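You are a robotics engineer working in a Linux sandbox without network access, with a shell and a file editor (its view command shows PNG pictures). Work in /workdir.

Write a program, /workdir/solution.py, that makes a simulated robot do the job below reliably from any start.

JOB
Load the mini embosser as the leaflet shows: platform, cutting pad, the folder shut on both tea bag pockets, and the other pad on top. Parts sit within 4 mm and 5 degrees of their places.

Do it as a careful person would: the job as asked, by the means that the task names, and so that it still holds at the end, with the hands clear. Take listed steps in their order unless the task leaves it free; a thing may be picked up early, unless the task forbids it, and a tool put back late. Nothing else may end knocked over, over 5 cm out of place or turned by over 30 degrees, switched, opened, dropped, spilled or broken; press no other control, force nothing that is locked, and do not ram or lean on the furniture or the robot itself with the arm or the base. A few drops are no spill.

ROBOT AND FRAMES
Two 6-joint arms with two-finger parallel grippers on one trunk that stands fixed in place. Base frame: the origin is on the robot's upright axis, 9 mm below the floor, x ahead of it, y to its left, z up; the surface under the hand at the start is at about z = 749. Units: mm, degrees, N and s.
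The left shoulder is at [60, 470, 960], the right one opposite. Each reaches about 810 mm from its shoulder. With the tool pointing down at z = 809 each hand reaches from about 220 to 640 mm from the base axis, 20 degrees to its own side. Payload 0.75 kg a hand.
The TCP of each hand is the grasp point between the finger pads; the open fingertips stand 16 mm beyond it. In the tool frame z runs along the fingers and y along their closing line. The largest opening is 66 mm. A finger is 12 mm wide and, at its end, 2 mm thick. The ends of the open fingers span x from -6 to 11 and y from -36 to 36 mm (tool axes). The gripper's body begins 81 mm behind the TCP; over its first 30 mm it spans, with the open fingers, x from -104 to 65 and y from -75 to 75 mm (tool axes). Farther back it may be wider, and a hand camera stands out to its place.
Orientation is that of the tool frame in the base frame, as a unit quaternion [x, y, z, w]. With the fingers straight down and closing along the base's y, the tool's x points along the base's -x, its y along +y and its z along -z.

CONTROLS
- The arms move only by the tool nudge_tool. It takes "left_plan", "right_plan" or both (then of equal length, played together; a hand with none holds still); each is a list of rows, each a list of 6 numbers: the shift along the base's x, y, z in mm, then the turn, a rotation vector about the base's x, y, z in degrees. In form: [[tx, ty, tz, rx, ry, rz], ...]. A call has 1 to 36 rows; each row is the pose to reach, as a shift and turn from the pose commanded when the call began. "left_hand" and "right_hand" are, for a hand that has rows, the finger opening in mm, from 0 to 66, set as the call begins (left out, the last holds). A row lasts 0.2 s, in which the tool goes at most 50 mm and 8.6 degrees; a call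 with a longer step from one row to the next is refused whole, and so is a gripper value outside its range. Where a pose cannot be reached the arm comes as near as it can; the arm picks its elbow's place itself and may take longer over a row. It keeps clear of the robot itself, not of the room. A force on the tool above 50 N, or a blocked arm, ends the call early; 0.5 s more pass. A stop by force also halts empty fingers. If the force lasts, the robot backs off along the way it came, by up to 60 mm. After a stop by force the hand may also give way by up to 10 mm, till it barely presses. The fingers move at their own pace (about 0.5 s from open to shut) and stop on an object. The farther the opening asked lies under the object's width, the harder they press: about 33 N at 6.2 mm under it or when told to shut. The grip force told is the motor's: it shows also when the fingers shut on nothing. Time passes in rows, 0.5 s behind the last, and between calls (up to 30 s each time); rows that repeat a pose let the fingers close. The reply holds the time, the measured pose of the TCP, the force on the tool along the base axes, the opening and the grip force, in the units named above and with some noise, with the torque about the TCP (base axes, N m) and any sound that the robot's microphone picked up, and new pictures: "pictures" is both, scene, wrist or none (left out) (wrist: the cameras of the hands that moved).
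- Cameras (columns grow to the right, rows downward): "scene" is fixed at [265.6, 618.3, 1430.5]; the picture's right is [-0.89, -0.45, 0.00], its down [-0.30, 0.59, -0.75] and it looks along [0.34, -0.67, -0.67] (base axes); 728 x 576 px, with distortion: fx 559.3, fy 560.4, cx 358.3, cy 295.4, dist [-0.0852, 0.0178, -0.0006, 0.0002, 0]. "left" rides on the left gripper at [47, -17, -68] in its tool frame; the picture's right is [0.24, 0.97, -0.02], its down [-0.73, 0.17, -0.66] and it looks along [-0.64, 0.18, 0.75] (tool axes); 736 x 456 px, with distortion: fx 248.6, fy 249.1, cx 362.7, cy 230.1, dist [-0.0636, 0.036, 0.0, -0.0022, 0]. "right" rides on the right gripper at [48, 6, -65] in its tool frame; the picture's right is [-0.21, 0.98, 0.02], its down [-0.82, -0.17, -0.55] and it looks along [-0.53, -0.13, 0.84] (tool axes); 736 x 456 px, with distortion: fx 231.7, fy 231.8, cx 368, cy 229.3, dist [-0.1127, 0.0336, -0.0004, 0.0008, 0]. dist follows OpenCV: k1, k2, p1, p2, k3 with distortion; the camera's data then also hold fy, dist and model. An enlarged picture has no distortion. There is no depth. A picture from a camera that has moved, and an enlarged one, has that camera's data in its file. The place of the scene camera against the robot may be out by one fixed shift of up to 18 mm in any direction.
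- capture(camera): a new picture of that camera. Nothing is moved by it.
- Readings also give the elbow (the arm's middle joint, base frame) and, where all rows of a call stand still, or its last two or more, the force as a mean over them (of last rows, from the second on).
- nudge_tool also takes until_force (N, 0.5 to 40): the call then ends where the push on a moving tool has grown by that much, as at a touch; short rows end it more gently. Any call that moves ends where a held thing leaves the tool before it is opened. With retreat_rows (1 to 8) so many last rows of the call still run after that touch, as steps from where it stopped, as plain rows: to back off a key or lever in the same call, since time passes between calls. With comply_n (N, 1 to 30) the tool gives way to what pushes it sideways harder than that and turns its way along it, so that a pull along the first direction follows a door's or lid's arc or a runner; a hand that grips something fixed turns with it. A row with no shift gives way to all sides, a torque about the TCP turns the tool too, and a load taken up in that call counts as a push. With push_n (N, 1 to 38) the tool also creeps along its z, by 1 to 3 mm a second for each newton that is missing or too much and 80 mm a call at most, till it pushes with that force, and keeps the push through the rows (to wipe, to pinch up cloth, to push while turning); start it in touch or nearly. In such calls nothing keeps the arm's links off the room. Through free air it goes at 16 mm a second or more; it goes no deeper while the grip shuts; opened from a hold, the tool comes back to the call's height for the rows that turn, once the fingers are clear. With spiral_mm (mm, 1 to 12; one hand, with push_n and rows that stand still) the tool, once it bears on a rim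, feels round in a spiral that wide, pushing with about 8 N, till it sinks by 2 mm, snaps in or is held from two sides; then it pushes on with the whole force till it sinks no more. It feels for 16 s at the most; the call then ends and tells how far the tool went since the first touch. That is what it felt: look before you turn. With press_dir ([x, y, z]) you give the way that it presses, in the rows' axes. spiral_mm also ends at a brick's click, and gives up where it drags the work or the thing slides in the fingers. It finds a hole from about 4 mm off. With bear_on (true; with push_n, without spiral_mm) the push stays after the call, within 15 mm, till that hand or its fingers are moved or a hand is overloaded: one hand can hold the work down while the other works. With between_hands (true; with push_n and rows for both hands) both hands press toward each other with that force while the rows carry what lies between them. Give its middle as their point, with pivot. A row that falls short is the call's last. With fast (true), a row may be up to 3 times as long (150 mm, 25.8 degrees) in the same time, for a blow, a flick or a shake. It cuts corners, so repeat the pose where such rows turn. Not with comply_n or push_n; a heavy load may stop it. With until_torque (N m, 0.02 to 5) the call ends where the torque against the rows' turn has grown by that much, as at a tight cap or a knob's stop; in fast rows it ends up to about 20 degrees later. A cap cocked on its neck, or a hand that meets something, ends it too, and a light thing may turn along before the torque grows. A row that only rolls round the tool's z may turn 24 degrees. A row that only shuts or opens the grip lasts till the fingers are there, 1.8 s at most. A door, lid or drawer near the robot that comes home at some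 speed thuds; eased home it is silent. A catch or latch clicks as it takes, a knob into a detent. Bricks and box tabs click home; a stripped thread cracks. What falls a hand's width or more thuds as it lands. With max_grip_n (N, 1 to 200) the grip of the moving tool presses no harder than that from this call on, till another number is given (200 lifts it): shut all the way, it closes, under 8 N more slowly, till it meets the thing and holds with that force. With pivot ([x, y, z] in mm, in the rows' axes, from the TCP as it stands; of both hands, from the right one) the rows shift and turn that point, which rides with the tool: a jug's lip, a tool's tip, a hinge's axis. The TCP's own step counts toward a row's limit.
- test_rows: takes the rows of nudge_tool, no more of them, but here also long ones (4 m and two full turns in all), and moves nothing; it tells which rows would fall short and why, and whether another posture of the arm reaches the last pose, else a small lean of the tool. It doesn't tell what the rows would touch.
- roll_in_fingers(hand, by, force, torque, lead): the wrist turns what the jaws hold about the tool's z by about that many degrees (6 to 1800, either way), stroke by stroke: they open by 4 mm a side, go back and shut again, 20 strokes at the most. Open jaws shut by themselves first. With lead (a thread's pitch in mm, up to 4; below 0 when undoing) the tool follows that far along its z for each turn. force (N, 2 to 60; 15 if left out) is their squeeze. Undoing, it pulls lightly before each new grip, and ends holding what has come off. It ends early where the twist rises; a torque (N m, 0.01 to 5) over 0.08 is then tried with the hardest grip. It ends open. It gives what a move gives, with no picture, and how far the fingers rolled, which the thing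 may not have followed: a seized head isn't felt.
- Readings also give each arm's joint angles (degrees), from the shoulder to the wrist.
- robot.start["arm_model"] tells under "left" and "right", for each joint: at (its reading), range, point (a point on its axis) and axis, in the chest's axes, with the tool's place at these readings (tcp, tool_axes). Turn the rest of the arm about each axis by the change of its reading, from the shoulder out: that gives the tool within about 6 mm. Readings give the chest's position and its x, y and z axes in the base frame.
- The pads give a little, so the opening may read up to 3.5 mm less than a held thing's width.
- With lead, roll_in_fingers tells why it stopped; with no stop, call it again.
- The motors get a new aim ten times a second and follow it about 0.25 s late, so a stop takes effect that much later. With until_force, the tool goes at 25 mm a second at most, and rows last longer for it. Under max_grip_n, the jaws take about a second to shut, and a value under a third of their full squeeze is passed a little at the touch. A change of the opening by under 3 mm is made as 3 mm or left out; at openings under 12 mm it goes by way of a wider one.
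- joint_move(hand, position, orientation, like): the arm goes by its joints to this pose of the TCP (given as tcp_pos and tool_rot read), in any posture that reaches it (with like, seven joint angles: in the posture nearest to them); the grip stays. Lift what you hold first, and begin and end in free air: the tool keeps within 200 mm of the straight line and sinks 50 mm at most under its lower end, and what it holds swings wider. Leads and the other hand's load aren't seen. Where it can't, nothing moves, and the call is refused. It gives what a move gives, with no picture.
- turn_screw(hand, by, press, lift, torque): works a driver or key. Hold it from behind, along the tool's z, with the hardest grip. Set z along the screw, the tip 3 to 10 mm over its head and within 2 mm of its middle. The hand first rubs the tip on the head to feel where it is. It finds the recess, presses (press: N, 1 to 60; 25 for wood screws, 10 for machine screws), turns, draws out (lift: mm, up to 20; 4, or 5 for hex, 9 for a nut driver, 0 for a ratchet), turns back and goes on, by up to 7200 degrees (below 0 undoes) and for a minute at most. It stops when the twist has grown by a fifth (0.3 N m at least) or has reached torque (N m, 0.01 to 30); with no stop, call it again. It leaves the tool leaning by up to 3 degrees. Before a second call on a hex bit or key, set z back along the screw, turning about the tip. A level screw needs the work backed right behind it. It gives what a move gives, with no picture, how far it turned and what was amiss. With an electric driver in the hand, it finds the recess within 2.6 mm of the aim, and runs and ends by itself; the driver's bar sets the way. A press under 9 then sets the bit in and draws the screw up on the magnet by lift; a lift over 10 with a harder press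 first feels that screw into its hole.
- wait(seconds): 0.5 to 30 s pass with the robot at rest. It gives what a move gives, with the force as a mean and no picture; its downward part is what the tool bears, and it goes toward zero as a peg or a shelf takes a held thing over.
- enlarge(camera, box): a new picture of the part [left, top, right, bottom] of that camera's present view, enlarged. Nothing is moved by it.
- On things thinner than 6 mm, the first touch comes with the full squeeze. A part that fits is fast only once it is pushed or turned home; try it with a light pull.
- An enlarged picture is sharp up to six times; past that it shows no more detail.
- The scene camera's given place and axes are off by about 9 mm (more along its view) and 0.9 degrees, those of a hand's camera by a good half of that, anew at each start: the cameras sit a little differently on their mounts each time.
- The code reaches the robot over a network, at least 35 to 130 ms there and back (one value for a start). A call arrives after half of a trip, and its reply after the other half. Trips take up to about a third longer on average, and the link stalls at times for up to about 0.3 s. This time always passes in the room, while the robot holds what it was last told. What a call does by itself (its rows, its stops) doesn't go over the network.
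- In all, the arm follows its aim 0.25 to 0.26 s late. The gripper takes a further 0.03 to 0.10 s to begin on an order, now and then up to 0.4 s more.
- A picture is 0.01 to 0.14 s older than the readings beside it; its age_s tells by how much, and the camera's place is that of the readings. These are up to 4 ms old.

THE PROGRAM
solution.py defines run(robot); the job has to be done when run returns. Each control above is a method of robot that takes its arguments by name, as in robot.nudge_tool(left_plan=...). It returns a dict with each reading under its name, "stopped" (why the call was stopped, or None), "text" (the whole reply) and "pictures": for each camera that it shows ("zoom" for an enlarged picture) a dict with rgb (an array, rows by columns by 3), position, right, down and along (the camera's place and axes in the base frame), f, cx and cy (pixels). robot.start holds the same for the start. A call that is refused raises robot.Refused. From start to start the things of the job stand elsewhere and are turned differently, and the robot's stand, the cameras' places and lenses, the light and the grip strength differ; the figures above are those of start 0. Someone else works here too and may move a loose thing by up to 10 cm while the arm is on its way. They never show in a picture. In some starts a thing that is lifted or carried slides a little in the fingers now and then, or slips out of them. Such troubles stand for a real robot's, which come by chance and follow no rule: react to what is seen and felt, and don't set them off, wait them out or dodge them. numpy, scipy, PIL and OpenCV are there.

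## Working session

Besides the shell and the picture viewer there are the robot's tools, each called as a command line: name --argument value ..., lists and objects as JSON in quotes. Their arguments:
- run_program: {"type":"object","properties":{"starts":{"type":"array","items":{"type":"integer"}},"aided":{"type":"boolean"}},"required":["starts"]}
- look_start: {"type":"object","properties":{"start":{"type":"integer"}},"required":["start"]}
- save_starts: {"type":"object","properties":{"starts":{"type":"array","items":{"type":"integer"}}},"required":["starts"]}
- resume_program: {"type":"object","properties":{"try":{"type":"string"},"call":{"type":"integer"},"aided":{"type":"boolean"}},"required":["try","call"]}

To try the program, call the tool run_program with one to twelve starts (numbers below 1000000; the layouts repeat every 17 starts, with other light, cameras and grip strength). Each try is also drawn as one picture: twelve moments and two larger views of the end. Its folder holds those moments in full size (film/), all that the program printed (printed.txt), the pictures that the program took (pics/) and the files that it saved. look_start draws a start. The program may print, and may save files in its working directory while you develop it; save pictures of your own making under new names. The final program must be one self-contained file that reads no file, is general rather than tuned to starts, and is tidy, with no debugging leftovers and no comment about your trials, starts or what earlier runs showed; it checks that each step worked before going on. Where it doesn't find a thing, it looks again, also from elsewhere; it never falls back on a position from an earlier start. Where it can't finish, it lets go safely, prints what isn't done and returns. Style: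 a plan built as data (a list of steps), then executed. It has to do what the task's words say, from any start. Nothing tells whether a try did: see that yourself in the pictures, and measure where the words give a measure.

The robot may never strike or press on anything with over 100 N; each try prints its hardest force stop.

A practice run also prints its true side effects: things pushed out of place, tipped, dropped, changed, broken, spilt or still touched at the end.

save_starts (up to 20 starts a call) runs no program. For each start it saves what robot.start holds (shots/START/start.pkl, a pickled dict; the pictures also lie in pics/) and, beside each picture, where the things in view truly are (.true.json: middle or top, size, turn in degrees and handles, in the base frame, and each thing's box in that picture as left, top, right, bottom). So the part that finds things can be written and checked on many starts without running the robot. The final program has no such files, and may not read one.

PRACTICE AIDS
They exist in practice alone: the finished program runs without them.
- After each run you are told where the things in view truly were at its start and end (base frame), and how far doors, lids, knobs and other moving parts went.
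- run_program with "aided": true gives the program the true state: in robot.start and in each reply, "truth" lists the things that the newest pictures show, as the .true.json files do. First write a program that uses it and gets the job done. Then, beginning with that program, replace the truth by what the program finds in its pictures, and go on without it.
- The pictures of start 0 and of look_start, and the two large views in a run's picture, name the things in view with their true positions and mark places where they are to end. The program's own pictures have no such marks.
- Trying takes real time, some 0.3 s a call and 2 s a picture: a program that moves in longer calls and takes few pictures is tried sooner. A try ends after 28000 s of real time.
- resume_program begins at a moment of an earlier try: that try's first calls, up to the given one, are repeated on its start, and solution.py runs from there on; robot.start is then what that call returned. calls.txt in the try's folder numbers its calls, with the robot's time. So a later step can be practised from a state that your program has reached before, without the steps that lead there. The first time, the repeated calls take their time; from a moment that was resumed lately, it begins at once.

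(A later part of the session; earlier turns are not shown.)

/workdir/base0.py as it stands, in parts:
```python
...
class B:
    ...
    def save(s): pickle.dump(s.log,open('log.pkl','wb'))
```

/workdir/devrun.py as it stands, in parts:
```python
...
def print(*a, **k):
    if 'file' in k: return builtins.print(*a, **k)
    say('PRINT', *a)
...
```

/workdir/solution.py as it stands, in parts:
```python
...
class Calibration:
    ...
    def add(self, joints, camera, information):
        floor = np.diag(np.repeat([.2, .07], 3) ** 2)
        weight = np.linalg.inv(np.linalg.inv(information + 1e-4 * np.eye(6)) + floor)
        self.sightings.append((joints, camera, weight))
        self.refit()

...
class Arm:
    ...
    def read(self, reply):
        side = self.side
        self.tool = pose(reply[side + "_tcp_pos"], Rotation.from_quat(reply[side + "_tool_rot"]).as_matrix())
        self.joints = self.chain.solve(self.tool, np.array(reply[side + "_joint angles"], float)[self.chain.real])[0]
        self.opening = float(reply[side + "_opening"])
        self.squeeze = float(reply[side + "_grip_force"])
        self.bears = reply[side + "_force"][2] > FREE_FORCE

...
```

```bash
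cd /workdir && cat src/k_folder.py src/l_plan.py
```

```text
# ---------------------------------------------------------------- the folder

# The right hand's pose when it pinches the flap, seen from the hinge with y along the flap.
FLAP_PINCH = turned((-90, 0, 0)) @ tip_pose((30, 2, 36), 0, 47)
PINCH_Y = 11.0          # how far toward the hinge the left hand takes the base
PINCHED = .45          # the least opening that the jaws read with half of the folder between them
PINCH_SLIP = 5.0        # how far the base slides out of the fingers as they turn it into their line
# The hinge's way (y, z, x) as the folder is laid. The rail bends the hanging base back; then the base's free edge
# comes down on top of the pad, whose edge it would otherwise push along.
HINGE_WAY = ((-21, 25, 8), (-30, 48, 6), (-18, 64, 4), (2, 62, 3), (8, 50, 3), (18, 46, 2), (26, 41, 1), (30, 33, 0),
             (28.5, 17, 0))
HINGE_DROP = 7.0        # how high the hinge is let go: pressed down beyond the pad's edge, it would lever the base up


def check_pinch(arm):
    if not PINCHED < arm.opening < 3:
        raise Trouble(f"the {arm.side} hand does not hold the folder")


def steady_folder(bench):
    """Draws the folder well onto its sticks if it teeters on their ends, and leaves its left end standing out."""
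    for _ in range(3):
        folder, _ = bench.find(bench.left, FOLDER)
        hinge = carry(folder, HINGE)[1] - STICK_CORNER[1]
        overhang = STICK_CORNER[0] - min(carry(folder, (end * FOLDER.length / 2, PINCH_Y, 0))[0] for end in (-1, 1))
        if (hinge > 20 and overhang > 17) or tilt_of(folder) > 8 or folder[2, 3] < 8:
            break
        way = min(overhang - 21, 0), max(32 - hinge, 0)
        drag(bench, bench.left, shifted(folder, v=-way[1] / 4), way)
    bench.park(bench.left)


def scoop(bench, folder, views):
    """Pinches the base's left end with the left hand and lifts it; gives the tip's pose in the folder's frame."""
    arm, opening = bench.left, 24
    end, yaw = (1, -30) if abs(yaw_of(folder)) > 90 else (-1, 160)

    def at(inward, up, lean=56):
        axes = (levelled(folder) @ tip_pose((0, 0, 0), yaw, lean) @ flat(0, 0, 0, 90))[:3, :3]
        point = carry(folder, (end * (FOLDER.length / 2 - inward), PINCH_Y, 0)) + (0, 0, up)
        return pose(point - axes[:, 1] * opening / 2, axes)

    views.append(bench.travel(arm, at(-10, 45), grip=opening, look=True))
    folder = seen_again(views, FOLDER, folder)
    arm.move(at(-10, 2))
    arm.settle(at(-10, 2), (3, 2, 2))
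    arm.move(at(-10, -10), step=5)
    arm.settle(at(-10, -10), (3, 2, 1), tries=4)
    arm.move(at(9, -10), step=4)
    for squeeze in (SOFT_GRIP, FULL_GRIP):      # gently at first, as the jaws lever the folder against its sticks
        arm.jaws(0, max_grip_n=squeeze)
    bench.holder = arm, at(15, 2, 65), PINCHED
    x, y, _ = carry(inv(levelled(folder)), arm.tip[:3, 3])
    arm.move(at(15, 35, 65), at(20, 75, 65), step=8)
    check_pinch(arm)
    return tip_pose((x + end * PINCH_SLIP, y, -1), yaw, 90) @ flat(0, 0, 0, 90)


def hand_over(bench, held):
    """Passes the folder from the left hand, which has its base, to the right, which takes its flap."""
    left, right = bench.left, bench.right
    if held[0, 3] < 0:
        offers = [pose((u, -115, 65)) @ turned((0, 7, 0), (65, 0, 0)) for u in (-90, -60, -120)]
    else:
        offers = [pose((u, -80, 90)) @ turned((0, 0, -90), (0, -80, 0)) for u in (-110, -80, -140)]
    pinch, back = pose(HINGE) @ FLAP_PINCH, pose((0, 0, -55))
    offers = [offer for offer in offers if all(arm.posture(offer @ tip @ way) is not None
                                               for arm, tip in ((left, held), (right, pinch)) for way in (np.eye(4), back))]
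    if not offers:
        raise Trouble("the hands cannot meet")
    goal = offers[0] @ held
    left.swing(goal, goal[2, 3] + 15, look=True)
    left.settle(goal, (3, 3, 3))
    check_pinch(left)
    goal = left.tip @ inv(held) @ pinch
    right.swing(goal @ back @ back, 130, grip=40)
    right.move(goal @ back, look=True)
    right.move(goal, step=15)
    right.settle(goal, (1.5, 1.5, 1.5))
    right.jaws(0)
    check_pinch(right)
    left.jaws(30)
    bench.holder = right, flap_hold(flat(-120, -70, 14), -20), PINCHED
    left.draw_back(*left.tip[:3, :3] @ back[:3, 3])


def flap_hold(folder, roll, y=HINGE[1], z=HINGE[2], x=0.0, pinch=FLAP_PINCH):
    """The right tip's pose on the upright flap, with the hinge at that point of the folder's frame."""
    return folder @ pose((x, y, z), rot((90 + roll, 0, 0))) @ pinch


def measure_pinch(bench):
    """Shows the folder to the left hand's camera; gives the right tip's pose on the flap."""
    left, right = bench.left, bench.right
    shows = (flap_hold(flat(u, v, 80), roll) for roll, v, u in product((-45, -35), (-100, -120, -140), (-60, -40)))
    shown = first_of(show for show in shows if right.can_pass(shifted(show, z=45), show))
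    left.draw_back(-70, 0, 40)
    if norm(between(right.tip, shown)[3:]) > 45:
        right.draw_back(50, 0, 150 - right.tip[2, 3])
        right.swing(shifted(shown, z=45))
    right.move(shown, look=True)
    views = []
    for roll in (30, 12):
        check_pinch(right)
        guess = right.tip @ inv(pose(HINGE) @ FLAP_PINCH)
        views.append(bench.look_at(left, guess[:3, 3], 30, (roll, roll - 10, roll - 20)))
        folder, score = fit_part(views, FOLDER, guess, (6, 6, 1, 3, 1, 5, 0), (22, 14, 8, 5, 3))
        if score > .65:
            guess = guess @ levelled(inv(guess) @ folder, 0)
            break
    left.draw_back(-100, 20, 30)
    bench.park(left)
    return inv(guess @ pose(HINGE)) @ right.tip


def lay_folder(bench, step):
    """Lays the folder's base on the stack and leaves the flap upright, where the hinge's friction holds it.

    At the end of its reach the hand has to let the flap go leaning, and then nudges it up by its top.
    """
    arm = bench.right
    roll = first_of(roll for roll in range(5, 20) if arm.posture(flap_hold(step.place, roll, 33, 25)) is not None)
    leaning = roll > 9
    place = shifted(step.place, v=-2.5 * leaning)
    bench.park(arm)
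    hand_over(bench, scoop(bench, *bench.find(bench.left, FOLDER)))
    pinch = measure_pinch(bench)

    def at(*hinge):
        return flap_hold(place, roll, *hinge, pinch=pinch)

    arm.swing(at(-140, 50, 15))
    arm.move(at(-60, 25, 8))
    check_pinch(arm)
    arm.move(*(at(*hinge) for hinge in HINGE_WAY[:3]), step=8)
    arm.settle(at(*HINGE_WAY[2]), (3, 3, 1.5), tries=2)
    arm.move(*(at(*hinge) for hinge in HINGE_WAY[3:]), step=6, look=True)
    arm.settle(at(HINGE[1], 15), (2, 1.2, 2), tries=3)
    arm.move(at(HINGE[1], HINGE_DROP), step=4)
    arm.settle(at(HINGE[1], HINGE_DROP), (1.5, 1, .7), tries=3, spare=2)
    check_pinch(arm)
    arm.jaws(16)
    bench.holder, bench.flap_up = None, True
    if leaning:
        arm.move(*(place @ tip_pose((5, HINGE[1] + y, z), 0, 47, roll + 14) for y, z in ((4 - roll, 54), (4, 58))), step=3, turn=3)
    arm.draw_back(37, -roll / 2, 34)


def shut_flap(bench, step):
    """Leads the flap down between the open fingers.

    The far finger pushes its top edge. The near finger's end backs it lower down, as the stiff hinge would
    otherwise drag the slippery folder along. At last the flap's edge glides down that finger.
    """
    arm, folder, gap = bench.right, bench.bed @ bench.laid[FOLDER][0], 16

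    def arc(along, twist, most_roll, lean):
        backed = FLAP.width + 2.3 - (gap - FLAP.thickness * np.cos(np.radians(twist))) / np.sin(np.radians(twist))
        heels = [(83.5, 46, twist)]
        heels += [(angle, radius, min(90 - angle + twist, most_roll))
                  for angle, radius in ((89, backed), (78, backed), (66, backed), (55, 38))]
        heels += [(40, 42, min(50, most_roll)), (22, 45, 42), (12, 50, 40), (7, 54, 40), (5.5, 59, 40), (6, 68, 40)]
        poses = [folder @ tip_pose(carry(flap_pose(np.eye(4), angle), (along, radius - 28.5, 0)), 0, lean, roll)
                 @ inv(shifted(pose(HEEL), v=-gap / 2)) for angle, radius, roll in heels]
        return [shifted(poses[0], z=35), *poses]

    arcs = (arc(along, twist, most_roll, lean)
            for most_roll, along, twist, lean in product((55, 45), (-16, -4, 8), (28, 34, 40), (40, 30, 48, 20)))
    above, astride, *down = first_of(arc for arc in arcs if arm.can_pass(*arc))
    bench.travel(arm, above, grip=44, look=True)
    arm.settle(above, (3, 2, 3))
    arm.move(astride, step=8)
    arm.settle(astride, (3, 1, 1.5), tries=2)
    for opening in (30, 22, gap):
        arm.jaws(opening)
    arm.move(*down[:-3], step=4, turn=4)
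    arm.settle(down[-4], (4, 3, 1), tries=2)
    arm.move(*down[-3:], step=2.5)
    bench.flap_up = False
    arm.draw_back(10, -20, 40)


# ---------------------------------------------------------------- the plan

TOLERANCE = (4.0, 5.0)      # of a part's place and of its turn
FLAP_FOOT = 1.2     # by how much the upright flap draws the base's outline toward itself
ON_THE_FLAP = pose((0, -.7, 4))     # from the open folder's frame, which takes in its hinge, to the shut one's
JAWS_PLAY = 1.2     # that is left to the folder when the layers are squared up
NUDGED = (0, .6, 0, 0, 0, 1.5)      # how a pocket shifts and turns for each millimetre that its outer end is pushed
PAST_THE_FLAP = (20, 26, 32)    # from how far toward the robot the open folder is looked at


def see_part(bench, step, before, after):
    """An opaque part's pose if it lies level on the stack."""
    kind, place = step.kind, step.place
    guesses = [place, *Chart([after], place[:3, 3], (90, 60)).candidates(kind, 3)]
    fits = [fit_part([after], kind, guess, (4, 4, .2, 0, 0, 4, 0), (9, 5, 3), faint=kind.green) for guess in guesses]
    for frame, score in sorted(fits, key=lambda fit: -fit[1]):
        distinct = score > .6 if kind.green else score > .4 and end_contrast([after], kind, frame) > .2
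        frame = identify([after], kind, frame) if distinct else None
        if frame is not None and all(norm(between(frame, other)[:2]) > 20 for other in bench.laid[kind]):
            return frame
    return None


def see_layer(bench, step, before, after):
    return new_layer(before, after, step.kind, step.place)


def see_open_folder(bench, step, before, after):
    """The base's pose if it lies on the stack; the flap has to stand and veil what is behind it."""
    folder = new_layer(before, after, FOLDER, step.place) if bench.flap_up else None
    if folder is None:
        return None
    if change(before, after, flap_pose(folder, 90) @ pose((0, 3, 0)), 62, 25) < .07:
        raise Trouble("the folder's flap does not stand open")
    off = between(step.place, shifted(folder, v=-FLAP_FOOT))
    return moved(step.place, off - np.clip(off * (.15, .4, 0, 0, 0, .5), -.8, .8))     # the hand is as sure as this look


def misfit(frames, least_along=-np.inf):
    """How the folder and its pockets lie as a whole against their places.

    Gives the shift whose undoing would leave them the widest margins, and how much of the tolerance
    the worst of them takes up now and then.
    """
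    places = np.array([FOLDER_PLACE, INNER_PLACE, OUTER_PLACE][:len(frames)])
    offsets = np.array([between(place, frame)[[0, 1, 5]] for place, frame in zip(places, frames)])
    steps = np.vstack([(0, 0, 0), offsets.mean(0) + np.mgrid[-4:4:41j, -4:4:41j, -4:4:41j].reshape(3, -1).T])
    steps[:, 0] = steps[:, 0].clip(least_along)
    left = offsets - steps[:, None]
    left[..., 1] -= np.radians(steps[:, 2:]) * (places[:, 0, 3] - STACK_U)
    shares = np.c_[norm(left[..., :2]) / TOLERANCE[0], np.abs(left[..., 2]) / TOLERANCE[1]]
    best = (shares ** 6).sum(1).argmin()
    whole = POCKETS_PLACE @ flat(*steps[best, :2], 0, steps[best, 2]) @ inv(POCKETS_PLACE)
    return whole, shares[0].max(), shares[best].max()


def pocket_aim(bench, place):
    """Where to lay a pocket so that it comes to its place as the folder is squared up and trimmed."""
    shifts = bench.laid[FOLDER][0] @ inv(FOLDER_PLACE), misfit(bench.contents)[0]
    squared, trimmed = (between(place, shift @ place) for shift in shifts)
    return moved(place, (squared * (0, 1, 0, 0, 0, 1) + trimmed) / 2)


def straighten_pockets(bench):
    """Nudges a pocket by its near edge if no shift of the shut folder would bring both to their places.

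    The pocket that is left alone tells whether the slippery folder has come along.
    """
    def left_after(index, end, far):
        frames = bench.contents
        frames[1 + index] = moved(frames[1 + index], far * np.multiply(NUDGED, (1, 1, 1, 1, 1, end)))
        return misfit(frames)[2]

    deeper = 0.0
    for _ in range(5):
        folder, *pockets = bench.contents
        left, index, end, far = min((left_after(*nudge), *nudge) for nudge in product((0, 1), (-1, 0, 1), (1.5, 2.5)))
        if misfit(bench.contents)[2] < max(.88, left + .05) or abs(between(FOLDER_PLACE, folder)[1]) > 4.5:
            break
        with suppress(OutOfReach):
            push_across(bench, POCKET, shifted(bench.bed @ pockets[index], z=-deeper), far, end * POCKET.length / 3)
        view = bench.inspect()
        seen, scores = zip(*(fit_part([view], POCKET, pocket, (4, 4, .2, 0, 0, 4, 0), faint=1) for pocket in pockets))
        if min(scores) < .4:
            raise Trouble("a pocket no longer shows in the folder")
        deeper += .5 * (norm(between(pockets[index], seen[index])) < .8)
        if norm(between(pockets[1 - index], seen[1 - index])) > .8:
            bench.note_shift(seen[1 - index] @ inv(pockets[1 - index]))
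        bench.laid[POCKET] = list(seen)


def follow_folder(bench, view):
    """Notes whether the flap lies on the pockets, and where they show the folder to have got to."""
    pockets, green = veiled_pockets(view, POCKETS_PLACE, bench.laid[POCKET])
    if green < .05:
        raise Trouble("the pockets no longer show in the folder")
    bench.flap_up = green > .3
    bench.note_shift(amid(pockets) @ inv(amid(bench.laid[POCKET])))
    bench.laid[POCKET] = pockets


def see_shut_folder(bench, step, before, after):
    follow_folder(bench, after)
    return None if bench.flap_up else bench.laid[FOLDER][0] @ ON_THE_FLAP


def trim_folder(bench):
    """Slides the squared folder till it and its pockets lie well within their tolerance.

    It is pushed by its edges where that serves, and else dragged. The pockets show how it moves;
    the fingers that push it tell better where its edges are.
    """
    across = between(FOLDER_PLACE, bench.laid[FOLDER][0])[1]
    bench.laid[FOLDER] = [shifted(bench.laid[FOLDER][0], v=np.clip(across, -JAWS_PLAY, JAWS_PLAY) - across)]
    for _ in range(6):
        (by_pushes, now, then), (by_any_means, _, at_best), left = misfit(bench.contents, 0), misfit(bench.contents), None
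        lying, pushed, dragged = (bench.bed @ inv(way) @ bench.laid[FOLDER][0] @ ON_THE_FLAP
                                  for way in (np.eye(4), by_pushes, by_any_means))
        if then < max(.9, at_best + .1) and now > max(.7, then + .08):
            left = push_home(bench, SHUT_FOLDER, lying, pushed)
        if left is None:
            way = between(lying, dragged)[:2]
            if now < max(.9, at_best + .1) or norm(way) < .8:
                break
            drag(bench, bench.right, lying, way, LIGHTLY)
        follow_folder(bench, bench.inspect())
        if bench.flap_up:
            raise Trouble("the folder has come open")
        if left is not None:
            folder, felt = bench.laid[FOLDER][0], np.abs(between(lying, left)) > .01
            bench.laid[FOLDER] = [moved(folder, .7 * felt * between(folder, inv(bench.bed) @ left @ inv(ON_THE_FLAP)))]
    if misfit(bench.contents)[1] > 1:
        print("The pockets could not be brought wholly within their tolerance.")


def slide_pocket(bench, step, lying):
    """Slides a pocket to its place and notes how far the slippery folder has come along."""
    slide(bench, step, lying)
    place, was = inv(bench.bed) @ step.place, inv(bench.bed) @ lying
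    folder, slid = bench.laid[FOLDER][0], place @ inv(was)
    pockets = [place, *(way @ pocket for pocket in bench.laid[POCKET] for way in (np.eye(4), slid))]
    seen = new_layer(bench.looks[FOLDER][0], bench.inspect(PAST_THE_FLAP), FOLDER, FOLDER_PLACE, pockets)
    if seen is not None:
        came, whole = (between(folder, other)[[0, 1, 5]] for other in (shifted(seen, v=-FLAP_FOOT), slid @ folder))
        if came @ whole > whole @ whole / 2:
            bench.note_shift(slid)


def work_at(bench, step):
    """Works at one step till a look at the stack shows it done."""
    before, lying, searches, mends = bench.inspect(step.rolls), None, 0, 0
    bench.looks[step.kind].append(before)
    if step.kind is POCKET:
        step = step._replace(place=pocket_aim(bench, step.place))
    for _ in range(10):
        on_board = step._replace(place=bench.bed @ step.place)
        try:
            if lying is None:
                step.act(bench, on_board)
            else:
                mends += 1
                step.mend(bench, on_board, bench.bed @ lying)
        except Trouble as trouble:
            print(f"{step.what}: {trouble}")
            searches += isinstance(trouble, Missing)
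            bench.let_go(step.kind)
            bench.inspect()
        lying = step.check(bench, step, before, bench.inspect(step.rolls))
        if lying is not None:
            off = between(step.place, lying)[[0, 1, 5]] / step.leeway
            if max(norm(off[:2]), abs(off[2])) < 1 + .06 * mends:
                bench.note_laid(step.kind, lying)
                return
        elif searches > 1:
            break
    raise Trouble("it did not work in several attempts")


class Chore(NamedTuple):
    """A step that gets the bench ready."""
    what: str
    carry_out: Callable


class Step(NamedTuple):
    """A step that builds up the stack."""
    what: str
    kind: Kind
    place: np.ndarray       # of the part's top, in the embosser's frame
    act: Callable
    check: Callable         # gives the part's pose on the stack, or None
    mend: Callable          # takes it from there to its place
    leeway: tuple = (2.3, 2.3, 3.4)     # along and across in mm, and in degrees
    rolls: tuple = FROM_ABOVE      # from how far toward the robot the check may look

    def carry_out(self, bench):
        work_at(bench, self)


PLATFORM_PLACE = flat(STACK_U, BED_V, 43.7)
FOLDER_PLACE = flat(STACK_U, BED_V + .7, 48.7)
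INNER_PLACE, POCKETS_PLACE, OUTER_PLACE = (flat(STACK_U + along, BED_V, 49.7) for along in (-31.4, 0, 31.4))
SHUT_PLACE = FOLDER_PLACE @ ON_THE_FLAP
PLAN = [
    Chore("a look round the board", Bench.survey),
    Chore("the folder made safe from tipping", steady_folder),
    Step("the platform on the embosser's bed", PLATFORM, PLATFORM_PLACE, lay, see_part, lay),
    Step("a cutting pad on the platform", PAD, flat(STACK_U, BED_V, 46.7), lay, see_layer, slide, (2.8, 3.6, 3.4)),
    Step("the open folder on the pad", FOLDER, FOLDER_PLACE, lay_folder, see_open_folder, slide, (3, 3.5, 6), PAST_THE_FLAP),
    Step("the inner pocket in the folder", POCKET, INNER_PLACE, lay, see_part, slide_pocket, (4.4, 4.4, 7)),
    Step("the outer pocket in the folder", POCKET, OUTER_PLACE, lay, see_part, slide_pocket, (4.6, 4.6, 7)),
    Chore("the pockets straightened", straighten_pockets),
    Step("the folder shut", SHUT_FOLDER, SHUT_PLACE, shut_flap, see_shut_folder, slide, (7, 4.5, 5)),
    Step("the layers squared up", SHUT_FOLDER, SHUT_PLACE, square_up, see_shut_folder, slide, (7, 4.5, 5)),
    Chore("the pockets trimmed to their places", trim_folder),
    Step("the other pad on top", PAD, flat(STACK_U, BED_V, 55.7), lay, see_layer, slide, (2.9, 2.9, 3.4)),
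]


def run(robot):
    bench, steps = Bench(robot), list(PLAN)
    try:
        while steps:
            steps[0].carry_out(bench)
            steps.pop(0)
    except Trouble as trouble:
        print(f"Stopped, as {trouble}. Not done: {'; '.join(step.what for step in steps)}.")
    bench.park(bench.right)
```

```bash
cd /workdir && grep -il "Stopped" runs/0[89]*/printed.txt runs/1*/printed.txt | while read f; do echo "$f: $(grep Stopped $f | cut -c1-130)"; done; echo ---; echo ---; echo ---
python3 - <<'E'
import ast,re,collections
src=open('solution.py').read(); t=ast.parse(src)
defs=set()
for n in ast.walk(t):
    if isinstance(n,(ast.FunctionDef,ast.ClassDef)): defs.add(n.name)
for n in t.body:
    if isinstance(n,ast.Assign):
        for x in n.targets:
            for y in ast.walk(x):
                if isinstance(y,ast.Name): defs.add(y.id)
    if isinstance(n,(ast.Import,ast.ImportFrom)):
        for a in n.names: defs.add(a.asname or a.name)
use=collections.Counter()
for n in ast.walk(t):
    if isinstance(n,ast.Name) and isinstance(n.ctx,ast.Load): use[n.id]+=1
    if isinstance(n,ast.Attribute) and isinstance(n.ctx,ast.Load): use[n.attr]+=1
print('unused',[d for d in defs if not use[d]])
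print('attrs stored, never read',{n.attr for n in ast.walk(t) if isinstance(n,ast.Attribute) and isinstance(n.ctx,ast.Store) and not use[n.attr]})
for f in ast.walk(t):
    if isinstance(f,ast.FunctionDef):
        st={n.id for n in ast.walk(f) if isinstance(n,ast.Name) and isinstance(n.ctx,ast.Store)}|{a.arg for a in f.args.args}
        ld={n.id for n in ast.walk(f) if isinstance(n,ast.Name) and isinstance(n.ctx,ast.Load)}
        u=st-ld-{'_','self'}
        if u: print(f.name,u)
L=src.split('\n'); print([(i+1,len(l)) for i,l in enumerate(L) if len(l)>120])
E
```

```text
---
---
---
unused ['__init__', 'on_plane', 'nnls', 'run']
attrs stored, never read {'located'}
square_up {'step'}
shut_flap {'step'}
see_part {'before'}
see_layer {'bench'}
see_shut_folder {'step', 'before'}
[(449, 125), (471, 121), (615, 127), (778, 121), (896, 122), (928, 123), (1098, 127), (1115, 126), (1165, 128), (1261, 121), (1488, 123), (1602, 124), (1606, 123), (1638, 126), (1740, 122), (1758, 128), (1791, 121), (1814, 122), (1828, 123), (1925, 124), (2002, 131), (2075, 121), (2155, 122), (2248, 125)]
```

```bash
cd /workdir && python3 - <<'E'
import json,glob,collections
sz=collections.defaultdict(set)
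for f in glob.glob('shots/*/pics/*.true.json')+glob.glob('shots/*/*.true.json'):
    d=json.load(open(f))
    things=d if isinstance(d,list) else d.get('things',d)
    for t in things:
        if 'size' in t: sz[t['name']].add(tuple(t['size']))
for k,v in sz.items(): print(k,len(v),sorted(v)[:3],sorted(v)[-1])
print(len(glob.glob('shots/*')))
E
cat devrun.py; cat ed.py
```

```text
mini platform 1 [(146.0, 58.0, 14.0)] (146.0, 58.0, 14.0)
mini cutting pad 1 [(146.0, 58.0, 3.0)] (146.0, 58.0, 3.0)
mini embossing folder 1 [(132.0, 56.0, 2.0)] (132.0, 56.0, 2.0)
small tea bag pocket 1 [(58.0, 44.0, 1.0)] (58.0, 44.0, 1.0)
mini embosser 1 [(275.0, 101.0, 98.0)] (275.0, 101.0, 98.0)
grey project board 1 [(660.0, 320.0, 24.0)] (660.0, 320.0, 24.0)
leaflet 1 [(420.0, 193.0, 265.0)] (420.0, 193.0, 265.0)
26

# ---- development: log the steps against the truth (never part of the final program)
import builtins
def print(*a, **k):
    if 'file' in k: return builtins.print(*a, **k)
    say('PRINT', *a)
DEV['T'] = {}
def true_now(name, near=None):
    st = DEV['start'].get('truth')
    if not st: return ''
    b = [t for t in st if 'board' in t['name']][0]; B = inv(flat(*b['centre'], b['yaw']))
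    for c, n, r in DEV['replies'][::-1]:
        ts = [t for t in r.get('truth') or [] if name in t['name']]
        if ts:
            t = ts[0] if near is None else min(ts, key=lambda t: norm(carry(B, t['centre']) - near[:3, 3]))
            return f"TRUE{carry(B, t['centre']).round()} {wrap(t['yaw'] - b['yaw']) if 'yaw' in t else ''} t{t.get('tilt', '')} {t.get('now', '')}"
def tname(kind): return {'folder': 'embossing folder', 'shut folder': 'embossing folder'}.get(kind.name, kind.name)
def fs(f): return None if f is None else f"{f[:3, 3].round(1)} {yaw_of(f):.1f} t{tilt_of(f):.0f}"
def wrapf(name, after):
    f = globals()[name]
    def g(*a, **k):
        r = f(*a, **k); after(r, *a); return r
    g.__name__ = name; globals()[name] = g
wrapf('take', lambda r, bench, kind, lying, *a: say('took', kind.name, fs(lying), true_now(tname(kind), lying), 'open', bench.right.opening, bench.right.squeeze, 'held', r[0][:3, 3]))
wrapf('in_hand', lambda r, arm, view, kind, held, seen: say(' hand', (r[:3, 3] - held[:3, 3]).round(1), 'droop 0', fs(view.tip @ inv(r)), true_now(tname(kind), view.tip)))
wrapf('scoop', lambda r, bench, folder, *a: say('scooped', fs(folder), '->', fs(bench.left.tip @ inv(r)), true_now('embossing folder')))
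wrapf('check_pinch', lambda r, arm: say(' pinch', arm.side, arm.opening, fs(arm.tip @ inv(pose(HINGE) @ FLAP_PINCH) @ pose((0, 56.3, -1))) if arm.side == 'right' else '', true_now('flap')))
wrapf('measure_pinch', lambda r, bench: say('measured', between(FLAP_PINCH, r).round(1), fs(bench.right.tip @ inv(r) @ pose((0, 28.5, -1))), true_now('flap')))
wrapf('drag', lambda r, bench, arm, a, b, *c: say('slid', *([] if arm is bench.right else [fs(a), np.round(b), true_now('embossing folder')])))
wrapf('misfit', lambda r, bench, *a: say('misfit', between(POCKETS_PLACE, r[0] @ POCKETS_PLACE)[[0, 1, 5]].round(1), *np.round(r[1:], 2)) if a else 0)
wrapf('push_across', lambda r, bench, kind, lying, way, along: say('pushed %.0f %.1f' % (along, way)))
wrapf('push_inward', lambda r, bench, kind, lying, way: say('pushed in %.1f' % way))
wrapf('straighten_pockets', lambda r, bench: say('straightened', *[between(a, b)[[0, 1, 5]].round(1) for a, b in zip((FOLDER_PLACE, INNER_PLACE, OUTER_PLACE), bench.laid[FOLDER] + bench.laid[POCKET])]))
PLAN[7] = PLAN[7]._replace(carry_out=straighten_pockets)
for _n in ('see_part', 'see_layer', 'see_open_folder', 'see_shut_folder'):
    wrapf(_n, lambda r, bench, step, b, a: say('CHECK', step.kind.name, fs(r), true_now(tname(step.kind), step.place), true_now('flap') if bench.flap_up else '', true_now('embossing folder') if step is PLAN[-1] else ''))
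PLAN = [s._replace(**{k: globals()[getattr(s, k).__name__] for k in ('act', 'check', 'mend')}) if isinstance(s, Step) else s for s in PLAN]
def save_bench(name, bench):
    checkpoint(name, bench.left, bench.right)
    pickle.dump({k: v for k, v in dict(loose={a.name: b for a, b in bench.loose.items()}, laid={a.name: b for a, b in bench.laid.items()}, flap_up=bench.flap_up).items()}, open(name + '.bench', 'wb'))
wrapf('work_at', lambda r, bench, step: save_bench(f'step{sum(map(len, bench.laid.values()))}', bench))
def load_bench(robot, name):
    bench = Bench.__new__(Bench); K = {k.name: k for k in (PLATFORM, PAD, FOLDER, FLAP, POCKET, SHUT_FOLDER)}
    bench.left, bench.right = restore(robot, name + '.ckpt'); d = pickle.load(open(name + '.bench', 'rb'))
    bench.loose, bench.laid = (defaultdict(list, {K[a]: b for a, b in d[w].items()}) for w in ('loose', 'laid'))
    bench.flap_up = d['flap_up']; bench.holder = None; bench.detours = cycle(((30, 55, 30), (-40, -25, 30), (0, 0, 0))); bench.bed = np.eye(4); bench.looks = defaultdict(list); bench.mishaps = defaultdict(int)
    return bench
RESUME = None
def resumed(robot):
    bench = load_bench(robot, RESUME)
    for step in PLAN[2 + int(RESUME[-1]) + (RESUME[-1] > '5'):]: step.carry_out(bench)
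STOP = 8
_run = run
def run(robot):
    DEV['start'] = robot.start
    del PLAN[2 + STOP + (STOP > 6) + (STOP > 5):]
    dev_run(resumed if RESUME else _run, robot)
def sub(path, old, new, n=1):
    path = path if '/' in path or path.endswith('.py') else __import__('glob').glob(f'src/{path}*')[0]
    s=open(path).read(); assert s.count(old)>=1,(path,old); open(path,'w').write(s.replace(old,new) if n==0 else s.replace(old,new,n))
def fn(path, head, new):
    """replace the def/class starting with `head` (incl. indentation) up to next def at same or lower indentation"""
    import re
    path = path if '/' in path or path.endswith('.py') else __import__('glob').glob(f'src/{path}*')[0]
    s=open(path).read(); i=s.index('\n'+head)+1; ind=len(head)-len(head.lstrip())
    m=re.compile(r'\n+(?= {0,%d}\S)|\n*\Z'%ind).search(s,i+len(head))
    open(path,'w').write(s[:i]+new.strip('\n')+s[m.start():])
```

```bash
cd /workdir && python3 - <<'E'
import json,glob
from PIL import Image
out=[]
for f in sorted(glob.glob('shots/*/pics/*scene*.true.json')):
    d=json.load(open(f)); things=d if isinstance(d,list) else d.get('things',d)
    for t in things:
        if t['name']=='leaflet':
            b=t['box']; out.append((b[2]-b[0],f,b))
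out.sort(reverse=True); print([(f.split('/')[1],b) for _,f,b in out[:6]],len(out))
M=Image.new('RGB',(1500,900))
for i,(_,f,b) in enumerate(out[:6]):
    im=Image.open(f.replace('.true.json','.png')).convert('RGB').crop(b).resize((500,450),Image.LANCZOS); M.paste(im,(i%3*500,i//3*450))
M.save('my/a.png')
E
```

```text
[('19', [426, 15, 742, 352]), ('101', [-4, 103, 284, 444]), ('18', [437, 41, 670, 322]), ('1', [364, 154, 568, 364]), ('16', [152, 141, 321, 353]), ('987654', [183, 110, 349, 294])] 8
```

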